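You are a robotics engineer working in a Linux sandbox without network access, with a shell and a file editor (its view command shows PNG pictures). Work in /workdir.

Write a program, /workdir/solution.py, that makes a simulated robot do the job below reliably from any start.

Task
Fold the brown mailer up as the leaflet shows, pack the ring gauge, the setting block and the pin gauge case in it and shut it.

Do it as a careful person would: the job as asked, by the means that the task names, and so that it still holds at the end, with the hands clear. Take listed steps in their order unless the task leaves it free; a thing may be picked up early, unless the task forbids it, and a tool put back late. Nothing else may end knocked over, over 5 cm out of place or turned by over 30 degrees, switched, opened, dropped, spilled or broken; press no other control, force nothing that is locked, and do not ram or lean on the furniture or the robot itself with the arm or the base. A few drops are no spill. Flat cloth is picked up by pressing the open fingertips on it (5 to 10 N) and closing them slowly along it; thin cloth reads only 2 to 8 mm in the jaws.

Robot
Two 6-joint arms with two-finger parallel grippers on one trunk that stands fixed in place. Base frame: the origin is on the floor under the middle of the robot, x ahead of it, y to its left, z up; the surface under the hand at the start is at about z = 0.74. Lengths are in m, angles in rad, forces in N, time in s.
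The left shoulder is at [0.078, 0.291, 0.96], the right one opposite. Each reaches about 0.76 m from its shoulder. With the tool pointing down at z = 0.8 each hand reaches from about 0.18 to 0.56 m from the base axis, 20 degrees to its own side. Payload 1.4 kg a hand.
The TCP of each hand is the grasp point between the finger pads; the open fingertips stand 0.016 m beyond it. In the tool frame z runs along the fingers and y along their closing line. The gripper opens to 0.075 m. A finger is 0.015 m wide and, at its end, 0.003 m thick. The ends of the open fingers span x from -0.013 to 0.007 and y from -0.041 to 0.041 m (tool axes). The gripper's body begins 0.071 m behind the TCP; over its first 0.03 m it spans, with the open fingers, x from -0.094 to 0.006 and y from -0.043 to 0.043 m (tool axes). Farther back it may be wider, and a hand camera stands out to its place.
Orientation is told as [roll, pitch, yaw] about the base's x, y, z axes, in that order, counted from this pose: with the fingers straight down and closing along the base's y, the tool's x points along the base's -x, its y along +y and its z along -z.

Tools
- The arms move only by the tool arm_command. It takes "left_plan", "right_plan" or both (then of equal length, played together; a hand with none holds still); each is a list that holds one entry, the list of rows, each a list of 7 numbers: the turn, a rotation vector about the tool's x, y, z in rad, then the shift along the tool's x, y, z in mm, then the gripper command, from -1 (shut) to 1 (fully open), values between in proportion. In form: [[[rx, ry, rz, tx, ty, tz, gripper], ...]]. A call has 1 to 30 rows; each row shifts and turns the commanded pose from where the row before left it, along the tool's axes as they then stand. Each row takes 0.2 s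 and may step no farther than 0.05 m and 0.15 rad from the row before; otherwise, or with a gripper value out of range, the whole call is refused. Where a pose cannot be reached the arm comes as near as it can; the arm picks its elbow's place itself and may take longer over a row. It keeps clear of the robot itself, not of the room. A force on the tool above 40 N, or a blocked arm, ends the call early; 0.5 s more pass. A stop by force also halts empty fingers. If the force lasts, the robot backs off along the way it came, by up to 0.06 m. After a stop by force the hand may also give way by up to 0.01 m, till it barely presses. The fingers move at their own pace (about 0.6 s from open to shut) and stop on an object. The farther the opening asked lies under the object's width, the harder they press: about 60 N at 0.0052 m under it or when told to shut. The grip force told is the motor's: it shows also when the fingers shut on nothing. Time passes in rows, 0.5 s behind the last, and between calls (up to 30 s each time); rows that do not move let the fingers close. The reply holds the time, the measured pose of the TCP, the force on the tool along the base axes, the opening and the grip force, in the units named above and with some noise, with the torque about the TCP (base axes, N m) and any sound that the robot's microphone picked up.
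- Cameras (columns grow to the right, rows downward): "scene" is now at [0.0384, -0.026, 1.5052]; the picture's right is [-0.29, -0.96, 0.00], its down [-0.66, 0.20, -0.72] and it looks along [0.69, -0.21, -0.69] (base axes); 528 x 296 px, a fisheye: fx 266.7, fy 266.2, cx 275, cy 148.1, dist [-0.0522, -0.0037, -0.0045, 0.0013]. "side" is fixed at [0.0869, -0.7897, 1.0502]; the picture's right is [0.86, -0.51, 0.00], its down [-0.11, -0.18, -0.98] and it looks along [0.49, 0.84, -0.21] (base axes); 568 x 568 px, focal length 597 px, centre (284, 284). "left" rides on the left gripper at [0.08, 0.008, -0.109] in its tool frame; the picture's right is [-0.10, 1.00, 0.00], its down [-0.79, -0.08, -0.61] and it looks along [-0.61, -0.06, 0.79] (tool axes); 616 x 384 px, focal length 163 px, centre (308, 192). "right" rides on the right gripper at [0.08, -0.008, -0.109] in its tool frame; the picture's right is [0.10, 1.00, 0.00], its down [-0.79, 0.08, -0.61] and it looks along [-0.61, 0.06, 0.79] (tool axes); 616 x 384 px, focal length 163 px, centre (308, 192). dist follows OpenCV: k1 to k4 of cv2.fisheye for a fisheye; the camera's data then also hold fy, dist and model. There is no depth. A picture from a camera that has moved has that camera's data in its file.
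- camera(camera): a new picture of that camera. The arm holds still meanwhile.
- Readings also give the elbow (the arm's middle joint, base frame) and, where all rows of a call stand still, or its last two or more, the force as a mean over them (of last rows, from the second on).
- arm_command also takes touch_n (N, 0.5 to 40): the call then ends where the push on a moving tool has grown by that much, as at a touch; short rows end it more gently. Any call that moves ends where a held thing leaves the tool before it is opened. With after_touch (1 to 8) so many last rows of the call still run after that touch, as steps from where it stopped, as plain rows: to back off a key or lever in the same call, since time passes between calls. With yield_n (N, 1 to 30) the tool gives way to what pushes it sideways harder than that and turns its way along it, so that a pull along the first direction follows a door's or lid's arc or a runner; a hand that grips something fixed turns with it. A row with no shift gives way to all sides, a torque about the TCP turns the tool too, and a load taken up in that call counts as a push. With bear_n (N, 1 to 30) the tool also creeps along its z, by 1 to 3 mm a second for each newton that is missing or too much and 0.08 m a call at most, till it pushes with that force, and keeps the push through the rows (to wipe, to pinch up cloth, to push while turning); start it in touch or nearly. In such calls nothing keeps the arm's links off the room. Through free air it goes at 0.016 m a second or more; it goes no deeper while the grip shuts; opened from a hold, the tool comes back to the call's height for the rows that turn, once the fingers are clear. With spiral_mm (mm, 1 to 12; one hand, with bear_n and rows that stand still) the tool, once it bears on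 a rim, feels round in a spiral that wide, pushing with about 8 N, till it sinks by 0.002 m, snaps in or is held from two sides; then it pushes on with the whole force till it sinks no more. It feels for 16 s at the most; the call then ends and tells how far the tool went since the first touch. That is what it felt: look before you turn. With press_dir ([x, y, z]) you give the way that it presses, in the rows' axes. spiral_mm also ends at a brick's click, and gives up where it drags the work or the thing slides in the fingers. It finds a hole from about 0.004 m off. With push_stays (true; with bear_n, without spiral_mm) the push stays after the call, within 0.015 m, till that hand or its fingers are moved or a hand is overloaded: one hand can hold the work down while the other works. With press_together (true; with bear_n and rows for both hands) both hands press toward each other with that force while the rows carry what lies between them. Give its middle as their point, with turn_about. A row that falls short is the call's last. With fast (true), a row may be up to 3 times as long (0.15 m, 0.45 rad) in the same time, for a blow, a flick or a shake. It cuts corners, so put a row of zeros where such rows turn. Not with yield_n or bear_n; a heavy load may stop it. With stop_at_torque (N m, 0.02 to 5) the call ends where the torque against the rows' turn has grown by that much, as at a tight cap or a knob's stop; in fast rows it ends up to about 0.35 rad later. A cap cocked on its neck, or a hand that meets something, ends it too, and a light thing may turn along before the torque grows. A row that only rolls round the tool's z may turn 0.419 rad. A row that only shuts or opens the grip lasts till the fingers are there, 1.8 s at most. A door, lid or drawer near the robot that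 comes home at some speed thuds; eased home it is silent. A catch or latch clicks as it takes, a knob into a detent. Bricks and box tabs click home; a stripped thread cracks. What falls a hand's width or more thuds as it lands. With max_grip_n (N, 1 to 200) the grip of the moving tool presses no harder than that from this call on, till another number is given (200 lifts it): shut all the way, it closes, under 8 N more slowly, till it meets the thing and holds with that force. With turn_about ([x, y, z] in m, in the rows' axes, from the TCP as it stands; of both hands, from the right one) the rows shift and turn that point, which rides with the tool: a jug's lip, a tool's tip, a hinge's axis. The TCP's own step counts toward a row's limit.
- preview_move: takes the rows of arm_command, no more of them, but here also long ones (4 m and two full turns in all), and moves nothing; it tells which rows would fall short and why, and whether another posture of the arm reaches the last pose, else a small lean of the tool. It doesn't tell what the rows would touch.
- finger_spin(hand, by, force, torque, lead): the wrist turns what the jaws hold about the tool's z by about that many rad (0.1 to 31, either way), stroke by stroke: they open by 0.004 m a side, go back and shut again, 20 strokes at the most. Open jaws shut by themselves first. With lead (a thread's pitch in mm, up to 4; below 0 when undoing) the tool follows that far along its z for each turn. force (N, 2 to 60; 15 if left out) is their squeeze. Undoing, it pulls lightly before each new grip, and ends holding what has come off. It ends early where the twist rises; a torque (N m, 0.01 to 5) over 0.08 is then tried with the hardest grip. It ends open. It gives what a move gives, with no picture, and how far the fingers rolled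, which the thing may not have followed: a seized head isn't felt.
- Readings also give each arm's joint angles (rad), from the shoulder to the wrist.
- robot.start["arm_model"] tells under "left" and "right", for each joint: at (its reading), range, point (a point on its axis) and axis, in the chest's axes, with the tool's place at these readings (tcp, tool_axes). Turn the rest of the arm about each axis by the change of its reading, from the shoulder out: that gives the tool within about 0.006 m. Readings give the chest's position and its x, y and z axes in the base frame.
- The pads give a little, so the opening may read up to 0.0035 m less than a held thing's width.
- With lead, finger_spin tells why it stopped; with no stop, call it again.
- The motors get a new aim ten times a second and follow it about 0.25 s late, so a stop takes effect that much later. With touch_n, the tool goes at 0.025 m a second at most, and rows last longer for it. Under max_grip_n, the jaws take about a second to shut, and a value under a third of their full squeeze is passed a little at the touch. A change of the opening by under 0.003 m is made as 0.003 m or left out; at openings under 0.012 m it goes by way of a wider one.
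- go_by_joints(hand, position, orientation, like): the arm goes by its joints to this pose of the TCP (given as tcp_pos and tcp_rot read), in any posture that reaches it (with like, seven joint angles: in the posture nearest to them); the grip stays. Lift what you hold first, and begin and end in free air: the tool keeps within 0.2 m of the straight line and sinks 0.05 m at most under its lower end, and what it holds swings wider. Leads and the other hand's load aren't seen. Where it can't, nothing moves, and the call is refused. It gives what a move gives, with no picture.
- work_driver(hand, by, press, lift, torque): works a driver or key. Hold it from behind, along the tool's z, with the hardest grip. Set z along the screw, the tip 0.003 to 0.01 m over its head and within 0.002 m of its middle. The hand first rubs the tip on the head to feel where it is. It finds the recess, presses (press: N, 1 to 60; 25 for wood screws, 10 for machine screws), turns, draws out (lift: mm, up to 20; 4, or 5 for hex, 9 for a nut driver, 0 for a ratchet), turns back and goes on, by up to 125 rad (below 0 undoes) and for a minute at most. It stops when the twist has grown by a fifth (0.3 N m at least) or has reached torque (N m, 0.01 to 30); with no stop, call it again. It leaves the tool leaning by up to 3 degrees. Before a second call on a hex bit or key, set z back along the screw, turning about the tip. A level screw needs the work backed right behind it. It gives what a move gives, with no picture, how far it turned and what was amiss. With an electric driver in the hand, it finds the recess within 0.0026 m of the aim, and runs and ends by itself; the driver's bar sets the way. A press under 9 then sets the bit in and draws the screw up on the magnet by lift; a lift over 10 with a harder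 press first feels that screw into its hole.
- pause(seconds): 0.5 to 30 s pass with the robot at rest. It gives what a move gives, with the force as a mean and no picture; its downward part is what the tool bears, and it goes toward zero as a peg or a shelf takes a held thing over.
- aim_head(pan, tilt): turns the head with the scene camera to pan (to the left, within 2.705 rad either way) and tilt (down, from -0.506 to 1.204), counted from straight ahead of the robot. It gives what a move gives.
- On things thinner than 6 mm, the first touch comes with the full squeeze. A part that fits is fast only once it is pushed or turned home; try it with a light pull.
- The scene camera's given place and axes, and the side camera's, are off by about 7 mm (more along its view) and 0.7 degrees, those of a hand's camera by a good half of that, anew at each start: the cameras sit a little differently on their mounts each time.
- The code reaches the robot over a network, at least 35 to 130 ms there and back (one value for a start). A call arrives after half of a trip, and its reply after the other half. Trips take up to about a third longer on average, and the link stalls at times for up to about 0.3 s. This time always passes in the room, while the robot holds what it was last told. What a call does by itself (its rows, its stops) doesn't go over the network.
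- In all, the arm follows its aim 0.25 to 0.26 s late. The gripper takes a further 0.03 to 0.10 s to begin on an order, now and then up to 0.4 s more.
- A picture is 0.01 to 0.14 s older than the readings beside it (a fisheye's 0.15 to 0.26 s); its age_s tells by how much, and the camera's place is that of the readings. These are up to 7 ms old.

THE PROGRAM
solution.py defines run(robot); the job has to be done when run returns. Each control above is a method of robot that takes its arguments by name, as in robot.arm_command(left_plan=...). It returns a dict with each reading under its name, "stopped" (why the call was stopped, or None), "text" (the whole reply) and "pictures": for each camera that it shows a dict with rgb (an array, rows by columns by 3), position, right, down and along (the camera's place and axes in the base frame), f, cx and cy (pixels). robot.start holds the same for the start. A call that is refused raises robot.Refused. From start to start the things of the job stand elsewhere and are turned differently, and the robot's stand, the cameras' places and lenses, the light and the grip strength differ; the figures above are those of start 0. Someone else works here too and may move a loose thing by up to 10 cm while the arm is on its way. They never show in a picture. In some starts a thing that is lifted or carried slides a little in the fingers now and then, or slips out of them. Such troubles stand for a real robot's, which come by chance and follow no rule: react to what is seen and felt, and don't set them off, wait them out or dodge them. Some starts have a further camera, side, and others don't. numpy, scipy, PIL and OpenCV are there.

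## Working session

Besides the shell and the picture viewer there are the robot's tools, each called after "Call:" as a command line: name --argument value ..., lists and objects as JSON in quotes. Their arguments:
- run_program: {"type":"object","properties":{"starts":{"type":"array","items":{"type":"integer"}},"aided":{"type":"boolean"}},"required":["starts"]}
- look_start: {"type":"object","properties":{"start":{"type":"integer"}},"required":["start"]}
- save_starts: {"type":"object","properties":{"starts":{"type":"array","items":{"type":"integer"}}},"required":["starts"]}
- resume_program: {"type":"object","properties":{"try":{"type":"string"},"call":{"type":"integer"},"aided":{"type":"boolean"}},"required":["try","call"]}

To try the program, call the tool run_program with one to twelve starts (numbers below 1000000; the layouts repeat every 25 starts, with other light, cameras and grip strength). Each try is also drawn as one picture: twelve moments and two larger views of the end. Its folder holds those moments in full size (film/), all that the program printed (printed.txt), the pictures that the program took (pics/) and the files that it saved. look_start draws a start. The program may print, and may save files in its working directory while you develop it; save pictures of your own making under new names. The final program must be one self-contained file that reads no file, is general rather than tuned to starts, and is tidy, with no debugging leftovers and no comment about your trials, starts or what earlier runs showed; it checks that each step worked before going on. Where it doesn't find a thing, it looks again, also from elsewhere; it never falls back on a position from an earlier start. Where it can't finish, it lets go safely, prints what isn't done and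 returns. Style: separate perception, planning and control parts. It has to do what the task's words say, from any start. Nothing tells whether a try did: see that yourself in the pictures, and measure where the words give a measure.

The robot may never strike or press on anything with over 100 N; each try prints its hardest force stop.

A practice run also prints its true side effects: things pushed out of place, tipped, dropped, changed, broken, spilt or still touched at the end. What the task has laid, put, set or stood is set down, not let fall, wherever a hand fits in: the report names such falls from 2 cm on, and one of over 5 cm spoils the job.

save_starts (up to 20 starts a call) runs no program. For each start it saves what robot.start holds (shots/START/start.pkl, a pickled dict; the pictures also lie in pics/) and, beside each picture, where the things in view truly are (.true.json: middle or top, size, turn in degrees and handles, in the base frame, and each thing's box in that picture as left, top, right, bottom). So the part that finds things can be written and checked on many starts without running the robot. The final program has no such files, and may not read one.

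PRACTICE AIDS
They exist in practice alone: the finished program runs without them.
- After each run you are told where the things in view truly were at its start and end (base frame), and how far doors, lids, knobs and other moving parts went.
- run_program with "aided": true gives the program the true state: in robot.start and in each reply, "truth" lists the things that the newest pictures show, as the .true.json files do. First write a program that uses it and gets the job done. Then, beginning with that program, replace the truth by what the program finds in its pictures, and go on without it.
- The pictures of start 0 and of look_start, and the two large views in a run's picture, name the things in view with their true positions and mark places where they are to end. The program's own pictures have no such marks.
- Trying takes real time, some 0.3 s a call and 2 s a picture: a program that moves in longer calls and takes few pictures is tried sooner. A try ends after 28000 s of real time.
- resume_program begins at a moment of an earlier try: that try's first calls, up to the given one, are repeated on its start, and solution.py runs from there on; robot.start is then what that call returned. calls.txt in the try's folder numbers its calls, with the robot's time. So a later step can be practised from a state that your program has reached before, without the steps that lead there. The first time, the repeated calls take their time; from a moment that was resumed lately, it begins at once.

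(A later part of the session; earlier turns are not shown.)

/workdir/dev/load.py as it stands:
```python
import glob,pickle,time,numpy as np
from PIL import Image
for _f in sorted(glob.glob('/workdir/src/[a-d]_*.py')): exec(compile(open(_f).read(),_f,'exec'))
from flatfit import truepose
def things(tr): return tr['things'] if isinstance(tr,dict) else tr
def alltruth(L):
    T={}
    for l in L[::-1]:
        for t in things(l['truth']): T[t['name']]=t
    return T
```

```bash
cd /workdir; cat dev/dry.py; cat dev/clr.py
```

```text
"""Dry check of reach and clearances of all strokes. usage: dry.py far near left [steps...]"""
import sys,glob,pickle,geo
from scipy.spatial import cKDTree
for _f in sorted(glob.glob('/workdir/src/*.py')): exec(compile(open(_f).read(),_f,'exec'))
def ints(v): return '('+' '.join('%.0f'%(x+0.0) for x in np.round(v)+0.0)+')'
SHORT={'front':'F','back':'B','lid':'Lid','tuck':'T'}
for s in SIDE:
    for n,k in [('front ear','fe'),('back ear','be'),('outer','o'),('ridge','t'),('inner','i'),('wing','w')]: SHORT[f'{s} {n}']=s[0].upper()+k
class DryHands(Hands):
    def tip(s,h): return s.aim(h).tip
    def width(s,h): return s.aim(h).width
    def play(s,path,options):
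        worst={}; job=s.job; s.clicks+=1
        def note(k,v,i,info=''):
            if k not in worst or v<worst[k][0]: worst[k]=(v,i,info)
        for i,pt in enumerate(path):
            for h,w in pt.items():
                row=s.arms[h].row(w); q,m=w.joints(h); note('ik '+h[0],m-5,i,ints(q)); note('ik-cmd '+h[0],inverse(h,s.arms[h].command)[1]-1,i)
                if np.linalg.norm(row[:3])>0.1465 or np.linalg.norm(row[3:6])>48.9: note('ROW',-1,i)
            if i%2 and i<len(path)-1: continue
            for h,A in s.arms.items():
                if h in pt or h not in s.pts: s.pts[h]=geo.hand(h,np.radians(A.aim.joints(h)[0]),A.aim.width)
            P={h:np.vstack(v[1:]) for h,v in s.pts.items()}; name=lambda h,j:ints(s.pts[h][0][j]) if j<len(s.pts[h][0]) else 'arm'
            d,k=cKDTree(P['left']).query(P['right'],distance_upper_bound=40); j=d.argmin()
            if np.isfinite(d[j]): note('hands',d[j]-13,i,name('left',k[j])+name('right',j))
            for h in pt:
                t=s.pts[h][0]; far=np.r_[t[:,2]<-12,np.ones(len(s.pts[h][2]),bool)]; idx=np.where(far)[0]; Q=P[h][far]; b=job.bench
                note('table '+h[0],Q[:,2].min()-5,i,name(h,idx[Q[:,2].argmin()]))
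                d=np.hypot(np.maximum(Q[:,0]-160,0),np.maximum(np.abs(Q[:,2]-130)-25,0))+1e3*(Q[:,2]>200); note('beam '+h[0],d.min()-15,i,name(h,idx[d.argmin()]))
                Q2=P[h]; note('wall '+h[0],b.left-Q2[:,1].max()-10,i,name(h,Q2[:,1].argmax()))
                d=np.maximum((b.far-Q2[:,0])*cos(30)+Q2[:,2]*sin(30),np.abs(Q2[:,1]-b.left+600)-215); note('leaflet '+h[0],d.min()-10,i,name(h,d.argmin()))
                if PANELS_TOO and (np.linalg.norm(pt[h].force)==0):
                    for n,(d,j) in geo.panel_dist(Q,{SHORT[k]:v for k,v in job.angles.items()},job.box.p,job.box.R).items(): note(n+' '+h[0],d-5,i,name(h,idx[j]))
        s.n+=1
        bad=['%s %.0f@%d%s'%(k,v,i,info) for k,(v,i,info) in worst.items() if v<0]
        if bad: print(' ',s.n,job.tag,'[%d]'%len(path),*[h[0]+ints(job.box.local(s.aim(h).tip)) for h in path[0]],':','; '.join(bad))
        return len(path)
class Dry(Job):
    def look(s,expected=None,**k): s.angles.update({n:e[0] for n,e in (expected or {}).items()})
    def survey(s):
        s.both(TABLE,[PARK]); s.both(TABLE,[LOOK_OUT]); s.both(TABLE,[PARK])
        above=flat_frame(np.clip(s.box.p[0],345,390),s.places[0].p[1],0)
        for h in SIDE:
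            for v in CALIBRATION_WAYS: s.hands.perform(h,above,[Stroke(30,[v])])
            s.hands.perform(h,TABLE,[Stroke(30,[PARK])])
    def clear_table(s): s.both(s.box,[STANDBY])
    def pack(s,name): s.let_go(); s.both(TABLE,[PARK])
class Fake: start=pickle.load(open('/workdir/shots/2/start.pkl','rb'))
PANELS_TOO='P' in sys.argv
far,near,left=map(float,sys.argv[1:4]); job=Dry(Fake); job.hands=DryHands(Fake,job.calibration); job.hands.job=job; job.hands.pts={}; job.hands.n=0
job.bench=Bench(near,far,left-1200,left); job.places=work_places(job.bench); job.box=flat_frame((near+far)/2-80,job.places[0].p[1]-20,12)
print('places',*[ints(flat_pose(p)) for p in job.places])
for name,step in job.steps():
    job.tag=name[:22]; step()
print('calls',job.hands.n)
from load import *
import geo
def ints(v): return '('+' '.join('%.0f'%(x+0.0) for x in np.round(v)+0.0)+')'
def clear(h,w,box,ang):
    w=w.for_hand(h).out_of(box); q,m=w.joints(h); t,P,A=geo.hand(h,np.radians(q),w.width); Q=np.vstack([P[t[:,2]<-12],A])
    d=geo.panel_dist(Q,ang,box.p,box.R); d={k:v for k,v in d.items() if ang.get(k) is not None or k in('Lid','T','Lw','Rw','Rbe','Lbe','Rfe','Lfe')}
    k=min(d,key=lambda k:d[k][0]) if d else None
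    b=(np.hypot(np.maximum(Q[:,0]-160,0),np.maximum(np.abs(Q[:,2]-130)-25,0))+1e3*(Q[:,2]>200)).min()
    return 'ik%.0f beam%.0f %s%.0f'%(m,b,k,d[k][0] if k else 99)
```

```bash
cd /workdir; ls; wc -l src/*; cat src/a_kin.py src/b_model.py
```

```text
dev
pics
runs
shots
solution.py
src
start0
  144 src/a_kin.py
  123 src/b_model.py
  215 src/c_see.py
  105 src/c_see2.py
   43 src/c_see3.py
  465 src/d_plan.py
   94 src/d_plan2.py
  156 src/e_control.py
  407 src/f_job.py
 1752 total
"""Folds the brown mailer, packs the three gauges into it and shuts it.

Lengths are in mm and angles in degrees unless a name says otherwise. The "table frame" is the base frame
lowered to the table top. The "box frame" lies under the middle of the mailer's base, x toward the lid.
"""
import re
from collections import namedtuple
from contextlib import suppress
from itertools import product

import cv2
import numpy as np
from scipy.ndimage import map_coordinates
from scipy.optimize import least_squares
from scipy.spatial import ConvexHull
from scipy.spatial.transform import Rotation

TABLE_Z = 0.74
SIDE = {'left': 1, 'right': -1}
OTHER = {'left': 'right', 'right': 'left'}


class Trouble(Exception):
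    """A step did not work."""


# ----------------------------------------------------------------------------------------------------------------
# Geometry of the robot
# ----------------------------------------------------------------------------------------------------------------

def vec(*values):
    return np.array(values, float)


def turn(axis, degrees):
    """Rotation matrix about a coordinate axis (0, 1 or 2)."""
    c, s = np.cos(np.radians(degrees)), np.sin(np.radians(degrees))
    i, j = (axis + 1) % 3, (axis + 2) % 3
    matrix = np.eye(3)
    matrix[i, i], matrix[i, j], matrix[j, i], matrix[j, j] = c, -s, s, c
    return matrix


def sin(degrees):
    return np.sin(np.radians(degrees))


def cos(degrees):
    return np.cos(np.radians(degrees))


def atan2(y, x):
    return np.degrees(np.arctan2(y, x))


def ramp(x, *table):
    """Interpolates in a table of x, value, x, value, ..."""
    return float(np.interp(x, table[0::2], table[1::2]))


def to_table(point_m):
    return (np.array(point_m, float) - [0, 0, TABLE_Z]) * 1000


class Frame(namedtuple('Frame', 'p R')):
    """A position with its axes."""

    def point(self, local):
        return np.asarray(local) @ self.R.T + self.p

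    def local(self, point):
        return (np.asarray(point) - self.p) @ self.R

    def then(self, inner):
        return Frame(self.point(inner.p), self.R @ inner.R)

    def inverse(self):
        return Frame(-self.p @ self.R, self.R.T)


def flat_frame(x, y, yaw):
    return Frame(vec(x, y, 0), turn(2, yaw))


def flat_pose(frame):
    return vec(*frame.p[:2], atan2(frame.R[1, 0], frame.R[0, 0]))


def nudge(change):
    """The frame that is shifted by the first three numbers and turned by the rotation vector of the last three."""
    return Frame(change[:3], Rotation.from_rotvec(change[3:], degrees=True).as_matrix())


TOOL_DOWN = np.diag([-1.0, 1.0, -1.0])
FINGERTIP = vec(0, 0, 16)
LINKS = SHOULDER_LINK, UPPER_ARM, FOREARM, WRIST_LINK = vec(20, 264, 252.24, 74)
FOREARM_BEND = 13.76
WRIST_TO_TCP = vec(44, 0, 166.3)
JOINT_LOW = vec(-148, -88, 2, -88, 2, -118)
JOINT_HIGH = vec(173, 118, 175, 88, 178, 118)


def shoulder(hand):
    return vec(60, 300 * SIDE[hand], 220)


def skeleton(hand, q):
    """The ends of the arm's four links, from the shoulder to the wrist."""
    slopes = vec(90, q[1], q[1] + q[2] - FOREARM_BEND, q[1] + q[2] + q[3])
    links = np.c_[sin(slopes), np.zeros(4), cos(slopes)] * LINKS[:, None]
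    return shoulder(hand) + np.cumsum(links, 0) @ turn(2, SIDE[hand] * q[0])


def forward(hand, q):
    """The TCP's frame for six joint angles."""
    s = SIDE[hand]
    axes = turn(2, -s * q[0]) @ turn(1, q[1] + q[2] + q[3]) @ turn(0, -s * (q[4] - 90)) @ turn(2, -s * q[5])
    return Frame(skeleton(hand, q)[-1] + axes @ WRIST_TO_TCP, axes)


def inverse(hand, tcp):
    """The joint angles for a TCP frame, and how far they are from the nearest limit (negative: out of reach)."""
    s, wrist = SIDE[hand], tcp.p - tcp.R @ WRIST_TO_TCP - shoulder(hand)
    swing = atan2(wrist[1], wrist[0])
    axes = turn(2, -swing) @ tcp.R
    pitch = atan2(axes[0, 2], axes[2, 2]) % 360
    out = np.hypot(wrist[0], wrist[1]) - SHOULDER_LINK - WRIST_LINK * sin(pitch)
    up = wrist[2] - WRIST_LINK * cos(pitch)
    reach = np.hypot(out, up)
    elbow = np.degrees(np.arccos(np.clip((reach ** 2 - UPPER_ARM ** 2 - FOREARM ** 2) / (2 * UPPER_ARM * FOREARM), -1, 1)))
    lift = atan2(out, up) - atan2(FOREARM * sin(elbow), UPPER_ARM + FOREARM * cos(elbow))
    bend = np.degrees(np.arcsin(np.clip(-axes[1, 2], -1, 1)))
    q = vec(-s * swing, lift, elbow + FOREARM_BEND, pitch - lift - elbow - FOREARM_BEND, 90 - s * bend,
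            -s * atan2(axes[1, 0], axes[1, 1]))
    return q, min((q - JOINT_LOW).min(), (JOINT_HIGH - q).min(), (UPPER_ARM + FOREARM - reach) / 2)


def read_tcp(reply, hand):
    axes = Rotation.from_euler('xyz', reply[hand + '_tcp_rot']).as_matrix() @ TOOL_DOWN
    return Frame(to_table(reply[hand + '_tcp_pos']), axes)


def read_joints(reply, hand):
    return inverse(hand, read_tcp(reply, hand))[0]


# ----------------------------------------------------------------------------------------------------------------
# Shapes of the mailer, the gauges and the robot, as convex solids
# ----------------------------------------------------------------------------------------------------------------

CARD = 2.8
HINGE_Z = CARD / 2
GAUGE_HEIGHT = 16


class Solid(namedtuple('Solid', 'corners planes')):
    """A convex body: its corners, and the planes n.x + d = 0 that bound it."""

    @staticmethod
    def around(corners):
        corners = np.array(corners, float)
        return Solid(corners, np.unique(ConvexHull(corners).equations.round(5), axis=0))

    @staticmethod
    def prism(outline, low, high):
        return Solid.around([(x, y, z) for x, y in outline for z in (low, high)])

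    def distance(self, points):
        """How far points lie outside (near corners a little too low)."""
        return (points @ self.planes[:, :3].T + self.planes[:, 3]).max(-1)


def rectangle(x0, x1, y0, y1):
    return [(x0, y0), (x1, y0), (x1, y1), (x0, y1)]


def circle(x, radius, corners=12):
    return [(x + radius * cos(a), radius * sin(a)) for a in np.arange(0, 360, 360 / corners)]


Panel = namedtuple('Panel', 'parent hinge axis outline solid')


def cut_blank():
    """The panels of the flat blank. Each turns about a hinge on its parent, positive toward the box's inside."""
    tuck = [(253.5, 88), (303, 88), (316, 83), (321, 70)]
    panels = {'base': (None, (0, 0), (1, 0), rectangle(-61.5, 61.5, -103.3, 103.3)),
              'front': ('base', (-61.5, 0), (0, 1), rectangle(-134.5, -61.5, -100, 100)),
              'back': ('base', (61.5, 0), (0, -1), rectangle(61.5, 134.6, -100, 100)),
              'lid': ('back', (134.6, 0), (0, -1), rectangle(134.6, 253.5, -92, 92)),
              'tuck': ('lid', (253.5, 0), (0, -1), tuck + [(x, -y) for x, y in tuck[::-1]])}
    ear = [(63.5, 100), (134.5, 100), (131.5, 136), (117, 159.5), (67, 159.5), (63.5, 156)]
    wing = [(136.5, 92), (246, 92), (223, 157.5), (189, 157.5), (165, 142), (148, 124), (140, 111), (136.5, 100)]
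    for hand, s in SIDE.items():
        for name, parent, outline in (
                ('front ear', 'front', [(-x, y) for x, y in ear]), ('back ear', 'back', ear), ('wing', 'lid', wing),
                ('outer', 'base', rectangle(-63, 63, 103.3, 176.3)),
                ('ridge', f'{hand} outer', rectangle(-60, 60, 176.3, 183.1)),
                ('inner', f'{hand} ridge', [(-59.5, 183.1), (59.5, 183.1), (55.5, 254), (-55.5, 254)])):
            panels[f'{hand} {name}'] = (parent, (0, s * outline[0][1]), (s, 0), [(x, s * y) for x, y in outline])
    return {name: Panel(parent, vec(*hinge, HINGE_Z), vec(*axis, 0), np.array(outline), Solid.prism(outline, 0, CARD))
            for name, (parent, hinge, axis, outline) in panels.items()}


PANELS = cut_blank()
FLAT = {name: 0.0 for name in PANELS if name != 'base'}


def panel_frames(box, angles):
    frames = {'base': box}
    for name in FLAT:
        panel = PANELS[name]
        fold = cv2.Rodrigues(np.radians(angles[name]) * panel.axis)[0]
        frames[name] = frames[panel.parent].then(Frame(panel.hinge - fold @ panel.hinge, fold))
    return frames


def blank_distance(points):
    """How far points on the table, in the box frame, lie outside the flat blank."""
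    return np.min([panel.solid.distance(points * [1, 1, 0] + [0, 0, HINGE_Z]) for panel in PANELS.values()], 0)


def blank_outline(spacing=5):
    """Points along the cut edge of the flat blank, with their outward directions."""
    points, normals = [], []
    for panel in PANELS.values():
        for a, b in zip(panel.outline, np.roll(panel.outline, -1, 0)):
            count = int(np.linalg.norm(b - a) / spacing)
            normal = vec(b[1] - a[1], a[0] - b[0], 0) / np.linalg.norm(b - a)
            points += [vec(*(a + (b - a) * (k + 0.5) / count), CARD) for k in range(count)]
            normals += [normal * np.sign(normal[:2] @ (a - panel.outline.mean(0)))] * count
    points, normals = np.array(points), np.array(normals)
    free = blank_distance(points + 6 * normals) > 3
    return points[free], normals[free]


OUTLINE, OUTWARD = blank_outline()

Gauge = namedtuple('Gauge', 'length width solid margin')


def gauge(length, width, outline):
    solid = Solid.prism(outline, 0, GAUGE_HEIGHT)
    return Gauge(length, width, solid, Solid.around(solid.corners * [1 + 12 / length, 1 + 12 / width, 1.1]))


GAUGES = {'setting block': gauge(60, 28, rectangle(-30, 30, -14, 14)), 'ring gauge': gauge(52, 52, circle(0, 26.3, 16)),
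          'pin gauge case': gauge(85, 40, rectangle(-42.5, 42.5, -20, 20))}
HALO = Solid.prism(circle(0, 70, 8), 0, GAUGE_HEIGHT).corners

FINGER = Solid.around([(x, y, z) for x, thick, z in ((8, 4, 17), (-8, 4, 17), (8, 24, -64), (-92, 24, -64),
                                                     (-92, 24, -52), (-36, 9, -16)) for y in (-1, thick)])
HAND_BODY = [Solid.prism(rectangle(-96, 8, -46, 46), -92, -66), Solid.prism(circle(-44, 34), -200, -88)]
HAND_CAMERA = Solid.prism(rectangle(-15, 100, -24, 24), -140, -98)
LINK_SOLIDS = [Solid.prism(circle(0, 50, 8), -45, length + 45) for length in LINKS[1:]]
BEAM = Solid.prism(rectangle(-100, 165, -420, 420), 100, 160)


def robot_solids(hand, q, width, with_camera):
    """One arm as a list of frames and solids."""
    tcp, ends = forward(hand, q), skeleton(hand, q)
    parts = [(tcp.then(Frame(vec(0, s * width / 2, 0), np.diag([1, s, 1]))), FINGER) for s in (1, -1)]
    parts += [(tcp, solid) for solid in HAND_BODY + [HAND_CAMERA] * with_camera]
    for a, b, solid in zip(ends, ends[1:], LINK_SOLIDS):
        along = b - a
        parts.append((Frame(a, turn(2, atan2(along[1], along[0])) @ turn(1, atan2(np.hypot(*along[:2]), along[2]))), solid))
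    return parts
```

```bash
cd /workdir; cat src/d_plan.py
```

```text
# ----------------------------------------------------------------------------------------------------------------
# Planning: strokes in the box frame. All are told for the left hand; the right hand plays them mirrored.
# ----------------------------------------------------------------------------------------------------------------

UP, NO_FORCE, MIRROR = vec(0, 0, 1), vec(0, 0, 0), vec(1, -1, 1)
OPEN = 75.0
PAD = 7                 # half the width of a fingertip
HINGE_X, WALL_Y, WALL_HEIGHT, LID_LENGTH = 61.5, 100, 74.5, 119


class Way(namedtuple('Way', 'tip R width force', defaults=(0.0, NO_FORCE))):
    """A waypoint: the point between the fingertips, the tool's axes, the opening and the force to press with."""

    def shifted(self, *shift):
        return self._replace(tip=self.tip + shift)

    def pressing(self, *force):
        return self._replace(force=vec(*force))

    def opened(self, width):
        return self._replace(width=float(width))

    def out_of(self, frame):
        """The same waypoint, given in a frame, told in that frame's parent."""
        return Way(frame.point(self.tip), frame.R @ self.R, self.width, frame.R @ self.force)

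    def for_hand(self, hand):
        flip = MIRROR if hand == 'right' else np.ones(3)
        return Way(self.tip * flip, self.R * np.outer(flip, flip), self.width, self.force * flip)

    def toward(self, other, part):
        spin = Rotation.from_matrix(self.R.T @ other.R).as_rotvec()
        return Way(self.tip + (other.tip - self.tip) * part, self.R @ Rotation.from_rotvec(spin * part).as_matrix(),
                   self.width + (other.width - self.width) * part, self.force + (other.force - self.force) * part)

    def joints(self, hand):
        return inverse(hand, Frame(self.tip - self.R @ FINGERTIP, self.R))


# step: mm a row. grip: the most that the jaws may press. stray: how far from its aim the tip may end.
Stroke = namedtuple('Stroke', 'step ways grip stray', defaults=(None, None))


def attitude(camera, out, back):
    """Tool axes. camera: where the hand's camera stands (180 toward the robot, 90 toward the hand's own side);
    out and back: how far the hand leans to its own side and toward the robot."""
    return turn(0, -out) @ turn(1, -back) @ turn(2, camera - 180) @ TOOL_DOWN


def way(tip, lean, width=0, force=NO_FORCE):
    return Way(vec(*tip), attitude(*lean), float(width), vec(*force))


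def sweep(first, last, step):
    return np.linspace(first, last, int(np.ceil(abs(last - first) / step)) + 1)


PARK = way((370, 345, 265), (180, -12, 15))                 # in the table frame: out of the head camera's view
LOOK_OUT = way((340, 250, 220), (180, 0, 20), OPEN)         # in the table frame: a second place to look from
STANDBY = way((0, 240, 120), (110, 28, 8), 70)
CALIBRATION_WAYS = [way(tip, lean, OPEN) for tip, lean in (
    ((20, 170, 110), (180, 0, 0)), ((50, 60, 90), (180, 10, 30)), ((60, 180, 100), (180, 55, 12)),
    ((0, 60, 100), (235, 30, 15)), ((10, 40, 80), (140, 15, 25)), ((-40, 110, 90), (90, 10, 10)),
    ((10, 190, 110), (90, 42, 0)), ((70, 180, 100), (72, 45, 22)), ((70, 130, 130), (100, 65, 8)))]


def work_places(bench):
    """Where the blank has to lie to raise its lid, to raise its front, and for all the rest: clear of the leaflet,
    the table's edge, the wall and the robot's own beam."""
    y = min(0, bench.left - 500)
    work = max(375, bench.near + 70)
    first = min(max(335, bench.near + 35), bench.far - 335)
    return [flat_frame(x, y, 0) for x in (first, max(work, bench.near + 155), work)]


# --- holding and dragging the flat parts

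def touch_down(x, y, lean, width, force):
    """The waypoint with the lowest corner of the fingertips on flat card."""
    axes = attitude(*lean)
    return Way(vec(x, y, CARD + PAD * abs(axes[2, 0]) + (width / 2 + 3) * abs(axes[2, 1])), axes, width, vec(*force))


HOLDS = {'lid': touch_down(190, 5, (160, 35, 30), 0, (0, -3, -12)),
         'base against the back': touch_down(0, -10, (90, 30, 10), 0, (0, 0, -16)),
         'base near the beam': touch_down(0, -10, (90, 30, 3), 0, (0, 0, -16)),
         'base against the front': touch_down(5, 0, (125, 40, -10), 0, (-3, 0, -16)),
         'side': touch_down(-10, 187, (90, 41, 0), 65, (0, 0, -16))}
DRAG_HOLD = touch_down(20, 135, (80, 20, 0), 0, (0, 0, -5))


def plan_hold(hold):
    free = hold.pressing(0, 0, 0)
    return [Stroke(30, [free.shifted(0, 0, z) for z in (100, 42, 5)]), Stroke(10, [hold.pressing(0, 0, hold.force[2]), hold])]


def plan_release(hold):
    free = hold.pressing(0, 0, 0)
    return [Stroke(15, [free.shifted(0, 0, z) for z in (0, 8, 50)]), Stroke(30, [free.shifted(0, 0, 100), STANDBY])]


def drag_leg(aims, tips, box, goal):
    """The next table-frame waypoints of two hands that press on the blank and drag it toward a goal."""
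    def shifts(frame):
        return {hand: frame.point(box.local(tip)) - tip for hand, tip in tips.items()}
    part = min(1, 30 / max(np.linalg.norm(shift) for shift in shifts(goal).values()))
    leg = shifts(flat_frame(*(flat_pose(box) + part * (flat_pose(goal) - flat_pose(box)))))
    return {hand: [aims[hand].shifted(*shift).pressing(*(DRAG_HOLD.force + 2.5 * shift / max(np.linalg.norm(shift), 8)))]
            for hand, shift in leg.items()}


def carried_along(box, before, after):
    """Where the blank is once two fingertips on it have gone from some places to others."""
    a, b = (np.array([tips[hand] * [1, 1, 0] for hand in SIDE]) for tips in (before, after))
    spin = turn(2, atan2(*(b[0] - b[1])[1::-1]) - atan2(*(a[0] - a[1])[1::-1]))
    return Frame(b.mean(0) - spin @ a.mean(0), spin).then(box)


# --- lifting a flap off the table by its cut edge, with the inner face of one open finger

def edge_way(hinge, outward, angle, radius, lean, width, lift=0, inward=0, down=0, deep=0):
    """lift, inward and down are forces; deep is how far the fingertip reaches past the edge."""
    radial, normal = outward * cos(angle) + UP * sin(angle), UP * cos(angle) - outward * sin(angle)
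    axes = attitude(*lean)
    to_middle = -axes[:, 1] * np.sign(axes[:, 1] @ outward)
    tip = hinge + radius * radial + to_middle * width / 2 + axes[:, 2] * deep + UP * PAD * abs(axes[2, 0])
    return Way(tip, axes, width, normal * lift - radial * inward - UP * down)


def plan_catch(edge, angle, length, down, inward):
    """Brings the finger to the edge of a flap: along the table if the flap lies on or near it."""
    down *= ramp(angle, 2, 1, 4, 0.3, 9, 0.3, 10, 0)
    beside = edge(angle, length + 8)
    slide = [edge(angle, length + 8 * (1 - k), down=down * (0.7 + 0.3 * k), inward=inward * k) for k in sweep(0, 1, 0.125)]
    return [Stroke(30, [beside.shifted(0, 0, 60), beside.shifted(0, 0, 8)]),
            Stroke(5, [beside] + slide + slide[-1:] * 2 + [edge(angle, length, down=down / 2, inward=inward)])]


def gap_under(angle, length):
    """How far a fingertip can reach below the edge of a flap that has been lifted before."""
    return np.clip(length * sin(angle), 0, 11)


def plan_wing_lift(angle):
    """Bends the lid's wing up, so that fingers can slide under the lid."""
    def edge(a, radius=65.5, **forces):
        return edge_way(vec(203, 92, 0), vec(0, 1, 0), a, radius, (180, 7 + 0.3 * a, 20), 70, deep=gap_under(angle, 65), **forces)

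    def rise(first, last):
        return [edge(a, inward=ramp(a, 20, 8, 50, 5.6), lift=ramp(a, 0, 0, 14, 3)) for a in sweep(first, last, 5)]
    off = edge(25, 76)
    return [Stroke(30, [way((150, 190, 100), (180, 7, 20), 70)]), *plan_catch(edge, angle, 65.5, 6, 8),
            Stroke(8, rise(angle, 30), stray=22), Stroke(8, rise(30, 66)),
            Stroke(8, [edge(40, inward=4, lift=1), edge(25, inward=1), off, off.shifted(0, 0, 15), off.shifted(0, 0, 50)]),
            Stroke(30, [STANDBY])]


def front_edge(angle, radius, y, width, out=5, **more):
    lean = (90, out, ramp(angle, 20, 22, 45, 24, 90, 15, 136, 10, 160, 0))
    return edge_way(vec(-HINGE_X, y, 0), vec(-1, 0, 0), angle, radius, lean, width, **more)


ABOVE_FRONT = way((-100, 150, 125), (90, 15, 7), 50)


def under_front(angle, radius=73, **forces):
    return front_edge(angle, radius, 60, ramp(angle, 25, OPEN, 50, 42), 10, deep=ramp(angle, 35, 19, 70, 14), **forces)


def plan_front_wait():
    waiting = under_front(24).shifted(-24, 0, 0)
    return [Stroke(30, [ABOVE_FRONT, waiting.shifted(0, 0, 70), waiting.shifted(0, 0, 20)]), Stroke(10, [waiting])]


def on_lid(angle):
    return way(vec(HINGE_X, 30, HINGE_Z) + turn(1, -angle) @ vec(140, 0, 5.5), (110, 22, 22))


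def plan_rock(back, front):
    """Presses the raised lid back a little: the blank rocks on the back wall's foot, and its front leaves the table."""
    return [Stroke(30, [way((40, 150, 160), (110, 25, 15)), on_lid(back + 12)]), Stroke(6, [on_lid(back - ramp(front, 8, 14, 22, 9))])]


def plan_front_lift():
    rise = [under_front(a, inward=ramp(a, 30, 4, 55, 4, 80, 0), lift=ramp(a, 30, 3.5, 70, 4.5)) for a in sweep(24, 85, 5)]
    return [Stroke(7, rise), Stroke(10, [under_front(70), under_front(55), under_front(42), under_front(42, 84), under_front(48, 110)]),
            Stroke(30, [ABOVE_FRONT, STANDBY])]


def plan_front_crease(angle):
    """Folds the front wall far over, since card springs about halfway back."""
    def push(a, force):
        return front_edge(a, ramp(a, 75, 73, 105, 58), ramp(a, 40, 45, 75, 20), ramp(a, 80, 40, 130, 50),
                          lift=force, deep=ramp(a, 75, 13, 105, 0))
    start = min(angle, 60) - 5
    return [Stroke(30, [ABOVE_FRONT, push(start, 0).shifted(-8, 0, 50)]), Stroke(12, [push(start, 0).shifted(-8, 0, 0)]),
            Stroke(8, [push(a, ramp(a, start, 0, 80, 4)) for a in sweep(start, 134, 7)]), Stroke(4, [push(150, 19)] * 4),
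            Stroke(10, [push(a, ramp(a, 70, 0, 136, 4)) for a in sweep(134, 55, 8)]),
            Stroke(30, [push(55, 0).shifted(-5, 0, 50), ABOVE_FRONT, STANDBY])]


def plan_curl(angle):
    """Bends the inner side wall up, so that fingers can slide under it."""
    def edge(a, radius=75, **forces):
        lean = (180, ramp(a, 0, 8, 50, 23, 84, 20), 22)
        return edge_way(vec(-12, 179, 0), vec(0, 1, 0), a, radius, lean, 45, deep=gap_under(angle, 75), **forces)
    rise = [edge(a, inward=ramp(a, 25, 7, 50, 5, 84, 3), lift=ramp(a, 0, 0, 20, 2.2)) for a in sweep(angle, 84, 4)]
    return [*plan_catch(edge, angle, 75, 2.5, 9), Stroke(8, rise),
            Stroke(8, [edge(67, inward=2, lift=1), edge(50, inward=1), edge(34), edge(34, 95)]), Stroke(30, [STANDBY.shifted(0, 40, 0)])]


# --- the back wall and the lid, pushed from behind

def behind_back(angle, radius, y, lean, force=0):
    radial, normal = vec(cos(angle), 0, sin(angle)), vec(-sin(angle), 0, cos(angle))
    tip = vec(HINGE_X, y, HINGE_Z) + radius * radial - ramp(angle, 0, 1.4, 60, 4, 120, 3, 180, 1.4) * normal
    return way(tip, lean, 0, force * normal)


def plan_back_lift():
    """Slides shut fingers under the raised wing and the lid, and lifts them with the back wall."""
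    def push(a, force):
        return behind_back(a, ramp(a, 0, 140, 90, 135), 70, (180, ramp(a, 10, 58, 25, 66, 100, 60), ramp(a, 0, 10, 60, 5, 90, 0)), force)
    lean = (180, 54, 10)
    return [Stroke(30, [way((190, 200, 80), (180, 40, 15)), way((200, 185, 30), lean)]),
            Stroke(10, [way((200, 175, 11), lean), way((200, 122, 10), lean)]),
            Stroke(7, [way((200, 102, 14), (180, 56, 10), 0, (0, -1, 1)), way((199, 82, 22), (180, 58, 10), 0, (0, -1, 1))]),
            Stroke(10, [push(a, 2) for a in sweep(15, 86, 5)]), Stroke(15, [push(a, 0) for a in sweep(75, 35, 10)]),
            Stroke(30, [push(35, 0).shifted(0, 140, 0), way((100, 260, 130), (170, 45, 10)), STANDBY])]


def plan_back_crease(angle, fully):
    """Pushes the lid over toward the front; fully, it slides down to the back wall and presses that over too."""
    def push(a, force=0):
        lean = (180, ramp(a, 55, 63, 120, 58, 150, 45), ramp(a, 0, 10, 60, 5, 90, 0))
        return behind_back(a, ramp(a, 55, 137, 95, 165), ramp(a, 55, 70, 95, 30), lean, force)
    start = min(angle, 75) - 12
    aside = [way((100, 260, 130), (170, 45, 10)), push(start)._replace(tip=push(start).tip * [1, 0, 1] + [0, 205, 0])]
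    strokes = [Stroke(30, aside), Stroke(15, [push(start)]),
               Stroke(10, [push(a, ramp(a, 50, 0, 100, 1.5)) for a in sweep(start, 125, 5)])]
    if fully:
        slide = [behind_back(130, 155, 20, (145, 48, 0), 1.5), behind_back(133, 120, 20, (110, 36, 0), 2),
                 behind_back(134, 85, 20, (100, 30, -3), 3), behind_back(134, 57, 20, (95, 28, -5), 4)]
        strokes += [Stroke(10, slide), Stroke(4, [behind_back(148, 57, 20, (95, 28, -5), 20)] * 4),
                    Stroke(8, [behind_back(138, 57, 20, (95, 28, -5), 3)]), Stroke(15, slide[::-1])]
    end = push(65 if fully else 50)
    return strokes + [Stroke(18, [push(a) for a in sweep(125, 65 if fully else 50, 10)]),
                      Stroke(30, [end.shifted(0, 145, 0), aside[0], STANDBY])]


def plan_back_upright():
    def push(a, y=132, force=0):
        return behind_back(a, 140, y, (180, 52, 10), force)
    return [Stroke(30, [way((70, 250, 90), (175, 50, 15)), push(52, 210), push(52)]),
            Stroke(8, [push(75), push(95, force=1)]), Stroke(5, [push(72)]),
            Stroke(30, [push(70, 210), way((70, 250, 130), (160, 45, 10)), STANDBY])]


def plan_front_upright():
    def at(x, z, force=0):
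        return way((x, 60, z), (95, 22, 8), 0, (force, 0, 0))
    return [Stroke(30, [way((-80, 170, 120), (95, 25, 8)), at(-112, 95), at(-112, 52)]),
            Stroke(6, [at(-85, 54, 0.5), at(-62, 56, 1.5)]), Stroke(4, [at(-86, 56)]), Stroke(30, [at(-92, 110), STANDBY])]


def plan_lid_push(y, z, x):
    """Bends the upright lid, or its wing, backward."""
    def at(x, y, force=0):
        return way((x, y, z), (180, 10, 58), 0, (force, 0, 0))
    return [Stroke(30, [at(0, 190), at(20, y)]), Stroke(8, [at(x, y, 3)]), Stroke(10, [at(30, y)]), Stroke(30, [at(0, 190), STANDBY])]


# --- the ears

def plan_ear(end):
    """Folds the front (end -1) or back (end 1) ear in, right over to its wall."""
    def lean(a):
        if end < 0:
            return (ramp(a, 0, 253, 45, 240, 90, 240, 135, 100, 180, 90), ramp(a, 0, 36, 60, 42, 135, 45, 180, 32),
                    ramp(a, 0, 7, 40, 16, 90, 16, 112, 24, 135, 0, 180, -18))
        return (ramp(a, 90, 195, 135, 62), ramp(a, 40, 58, 60, 54, 150, 50),
                ramp(a, 0, 30, 30, 34, 90, 34, 110, 38, 135, 24, 150, 22, 180, 28))

    def push(a, force=0, radius=44, gap=0, height=22, least_lean=0):
        wall = ramp(a, 60, 80, 150, 72)
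        up, inward = vec(end * cos(wall), 0, sin(wall)), vec(-end * sin(wall), 0, cos(wall))
        radial, normal = vec(0, cos(a), 0) + sin(a) * inward, vec(0, -sin(a), 0) + cos(a) * inward
        tip = vec(end * HINGE_X, WALL_Y, HINGE_Z) + height * up + radius * radial - (6 + gap) * normal
        return way(tip, lean(max(a, least_lean)), 0, force * normal)
    beside = push(0, radius=95, gap=26)
    turn_round = way((-20, 245, 100), (200, 38, 15)) if end < 0 else way((70, 265, 100), (185, 48, 22))
    back_out = [push(a, ramp(a, 100, 0, 178, 1), least_lean=140) for a in sweep(170, 60, 7.5)]
    return [Stroke(30, [turn_round, beside.shifted(0, 15, 25), beside]), Stroke(15, [push(0, gap=26)]),
            Stroke(7, [push(a, 2) for a in sweep(0, 178, 7.5)]), Stroke(6, back_out),
            Stroke(20, [push(50, radius=90, height=30, least_lean=140)]), Stroke(30, [way((0, 230, 70), (100, 48, 8)), STANDBY])]


def over_ears(x, z, width, down=0):
    return way((x, 98, z), (180, 0, 28), width, (0, 0, -down))


def plan_ear_clamp():
    """Takes both ears of one side between the fingers and presses them down, which stands both end walls upright."""
    return [Stroke(30, [way((-25, 200, 120), (180, 5, 25), 40), over_ears(-30, 110, 40), over_ears(-5, 80, 40)]),
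            Stroke(12, [over_ears(3, 24, 40)]), Stroke(4, [over_ears(3, 24, 12)]), Stroke(3, [over_ears(3, 24, 0)] * 6, grip=6),
            Stroke(3, [over_ears(3, 14, 0, 3), over_ears(3, 10, 0, 8), over_ears(3, 10, 0, 12)]),
            Stroke(3, [over_ears(3, 10, 0, 12)] * 4, grip=200)]


def plan_wall_clamp():
    def at(z, width, down=0):
        return way((5, WALL_Y, z), (180, 0, 24), width, (0, 0, -down))
    return [Stroke(30, [way((-25, 200, 120), (180, 5, 25), 40), at(110, 40).shifted(-25, 0, 0)]),
            Stroke(10, [at(70, 40), at(30, 40), at(26, 20)]), Stroke(4, [at(26, 0)] * 3 + [at(26, 0, 12)])]


def plan_unclamp(clamp):
    free = clamp.pressing(0, 0, 0)
    return [Stroke(5, [free, free.opened(34).shifted(0, 0, 2)], grip=200), Stroke(10, [over_ears(-5, 45, 34), over_ears(-20, 105, 34)]),
            Stroke(30, [way((-25, 200, 120), (180, 5, 25), 40), STANDBY])]


# --- the side walls

def plan_roll():
    """Raises the curled side wall and rolls its inner half over the ears."""
    def outer_finger(y, z, out, back, width, force=(0, 0)):
        return way((-2, y + cos(out) * width / 2, z - sin(out) * width / 2), (180, out, back), width, (0, *force))

    def rise(a):
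        slope, reach = a + ramp(a, 0, 36, 20, 45), ramp(a, 70, 30, 90, 42)
        y = 103.3 + 78 * cos(a) + reach * cos(slope) + 4 * sin(slope)
        z = HINGE_Z + 78 * sin(a) + reach * sin(slope) - 4 * cos(slope)
        return outer_finger(y, z, ramp(a, 15, 48, 70, 15), ramp(a, 0, 10, 50, 22), ramp(a, 35, 0, 75, 72),
                            (-1.2 * sin(slope), 1.2 * cos(slope)))

    def over(a):
        return outer_finger(WALL_Y - 52 * sin(a) + 4 * cos(a), 76 + 52 * cos(a) + 2 * sin(a), ramp(a, 30, 15, 90, 3), 22, 72,
                            (-3 * cos(a), -3 * sin(a)))

    def pinch(width, z=18):
        return way((10, min(WALL_Y, 105 - width / 2), z), (180, 0, 24), width)
    return [Stroke(30, [outer_finger(285, 60, 30, 0, 0), outer_finger(268, 18, 48, 0, 0)]), Stroke(15, [outer_finger(230, 16, 48, 0, 0)]),
            Stroke(10, [rise(a) for a in sweep(5, 90, 5)]), Stroke(8, [over(a) for a in sweep(60, 130, 10)]),
            Stroke(5, [pinch(72, 34).shifted(0, 24, 0), pinch(72, 20).shifted(0, 15, 0)]),
            Stroke(3, [pinch(width) for width in (56, 56, 40, 40, 30, 30, 20, 20, 12, 12, 0, 0, 0, 0)]),
            Stroke(4, [way((12, 104, 21), (180, 0, 25), 30)])]


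RIDGE_CONTACT = vec(6, 0, -62)      # where the root of the fingers meets the wall's ridge, in the tool frame


def on_ridge(z, width, down=0):
    return way((38, 110, z), (180, -4, 36), width, (0, 0, -down))


def plan_ridge_press():
    """Presses on the ridge while the fingers pinch the wall lightly, so that its tabs find their slots."""
    return [Stroke(4, [on_ridge(28, 36)]), Stroke(3, [on_ridge(19, 36), on_ridge(17, 36, 12), on_ridge(17, 36, 12)]),
            Stroke(3, [on_ridge(17, 0, 12)] * 8, grip=8)]


def plan_ridge_release():
    return [Stroke(4, [on_ridge(17, 40, 10), on_ridge(30, 40)], grip=200), Stroke(10, [over_ears(5, 60, 40), over_ears(-20, 105, 40)]),
            Stroke(30, [way((-25, 200, 120), (180, 5, 25), 40), STANDBY])]


# --- the lid

def lid_frame(lid):
    """z runs up the lid, x out of its outer face."""
    return Frame(vec(HINGE_X, 0, WALL_HEIGHT), turn(1, -lid))


def tuck_frame(lid, tuck):
    return lid_frame(lid).then(Frame(vec(0, 0, LID_LENGTH), turn(1, -tuck)))


def bearing(way, down):
    return way._replace(force=way.force - down * UP)


def tuck_clamp_way(lid, width, y=58):
    return way((0, y, 32), (90, 52, 0), width).out_of(tuck_frame(lid, 16))


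def beside_tuck(lid, y):
    return tuck_clamp_way(lid, 60, y).shifted(12, 0, 0.3 * (y - 58))


def plan_tuck_clamp(lid):
    shut = tuck_clamp_way(lid, 0)
    return [Stroke(30, [way((40, 260, 220), (120, 40, 15), 60), beside_tuck(lid, 130)]), Stroke(12, [beside_tuck(lid, 58)]),
            Stroke(4, [shut, shut, bearing(shut, 10)])]


def plan_tuck_unclamp(lid):
    clear = beside_tuck(lid, 130)
    return [Stroke(8, [tuck_clamp_way(lid, 0), tuck_clamp_way(lid, 30)]), Stroke(15, [clear, clear.shifted(-15, 60, -20)])]


def wing_way(lid, a, force=0, radius=None, gap=0):
    """One finger pushes the wing from behind; the other then passes behind the lid, and both pinch wing and lid."""
    radius = radius or ramp(a, 60, 44, 130, 32)
    x = -radius * sin(a) + ramp(a, 0, 5 + gap, 60, 3, 90, 0, 130, -2)
    y = 92 + radius * cos(a) + ramp(a, 0, 0, 60, 3, 90, 1.4, 180, 0)
    width = ramp(a, 0, 24, 60, 54, 100, 52, 125, 42) if a < 125 else (a < 178) * max(ramp(a, 125, 12, 160, 1.4) - x, 0)
    lean = (90, ramp(y, 60, 74, 150, 66), ramp(y, 100, 0, 140, 3, 200, 12))
    return way((x + width / 2, y, 38), lean, width, (-cos(a) * force, -sin(a) * force, 0)).out_of(lid_frame(lid))


def plan_wing_approach(lid):
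    return [Stroke(30, [way((60, 280, 150), (120, 40, 15), 30), wing_way(lid, 0, radius=100, gap=20), wing_way(lid, 0, gap=20)]),
            Stroke(8, [wing_way(lid, 0)])]


def wing_fold_ways(lid):
    return [wing_way(lid, a, ramp(a, 0, 0, 15, 4, 110, 4.5, 140, 0)) for a in sweep(7.5, 180, 7.5)] + [wing_way(lid, 180)] * 3


def plan_wing_release(lid):
    return [Stroke(4, [wing_way(lid, 180)]), Stroke(8, [wing_way(lid, a) for a in sweep(172.5, 60, 7.5)] + [wing_way(lid, 50, radius=100)]),
            Stroke(30, [way((20, 280, 160), (120, 35, 10), 60), STANDBY])]


def astride(point, tilt, width, force):
    """A hand that comes from the side, with its closing line tilted in the box's x-z plane and centred on a point."""
    return way((0, 0, PAD * sin(35)), (90, 35, 0), width).out_of(Frame(point, turn(1, -tilt))).pressing(*force)


def tuck_way(lid, tuck, tilt, width=None, gap=0, reach=44, clear=0, fold=0, pull=0, close=0):
    """One finger on the outside of the tuck flap, the other behind the lid. fold presses on the flap, pull along the
    lid and close on it."""
    flap, top = tuck_frame(lid, tuck), lid_frame(lid)
    if width is None:
        width = min((HINGE_Z + reach * sin(tuck) - HINGE_Z * cos(tuck)) / cos(lid - tilt) + gap, OPEN)
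    middle = flap.point([HINGE_Z + clear, 0, reach]) + vec(cos(tilt), 0, sin(tilt)) * width / 2
    return astride(middle, tilt, width, -fold * flap.R[:, 0] - pull * top.R[:, 2] - close * top.R[:, 0])


def plan_tuck_fold(lid):
    above = tuck_way(lid, 0, 22, 10, reach=95, clear=25).shifted(0, 60, 0)
    fold = [tuck_way(lid, a, ramp(a, 0, 22, 110, 8), ramp(a, 0, 10, 60, 56), reach=ramp(a, 0, 50, 50, 44),
                     clear=ramp(a, 0, 12, 40, 4, 80, 1, 100, 0), fold=ramp(a, 0, 0, 15, 4.5)) for a in sweep(0, 110, 5)]
    return [Stroke(30, [way((40, 230, 240), (90, 40, 20), 20), above, tuck_way(lid, 0, 22, 10, reach=52, clear=25)]), Stroke(6, fold)]


def plan_shut(lid):
    """Swings the lid down with the tuck flap pinched to it, lets the flap in behind the front wall and presses."""
    def swing(a, squeeze=0):
        held = tuck_way(a, ramp(a, 0, 110, 20, 116), ramp(a, lid, 8, 10, 0, 30, 2, 66, 32), gap=ramp(a, lid, 12, 15, 0),
                        pull=ramp(a, 0, 3, 35, 0.5), close=ramp(a, 15, 0, 40, 1))
        return held.opened(held.width - squeeze)

    def press(a, tilt, width, force):
        top = lid_frame(a)
        middle = top.point([HINGE_Z, 0, LID_LENGTH - 45]) - vec(cos(tilt), 0, sin(tilt)) * width / 2
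        return astride(middle, tilt, width, -force * top.R[:, 0])
    home = [press(a, ramp(a, 70, 25, 90, 15), OPEN, ramp(a, 70, 3, 90, 8)) for a in sweep(74, 90, 4)]
    return [Stroke(5, [swing(a) for a in sweep(lid, 38, 4)[1:]]), Stroke(2, [swing(38, 9)] * 6, grip=12),
            Stroke(4, [swing(a, 9) for a in sweep(38, 66, 3)]), Stroke(3, [press(67, 30, 55, 2)]),
            Stroke(4, [press(70, 25, OPEN, 3)] + home + [press(90, 15, OPEN, 10)] * 2, grip=200),
            Stroke(8, [press(a, 15, OPEN, 0) for a in (90, 75, 50)]), Stroke(30, [way((0, 250, 170), (110, 25, 10), OPEN), STANDBY])]
```

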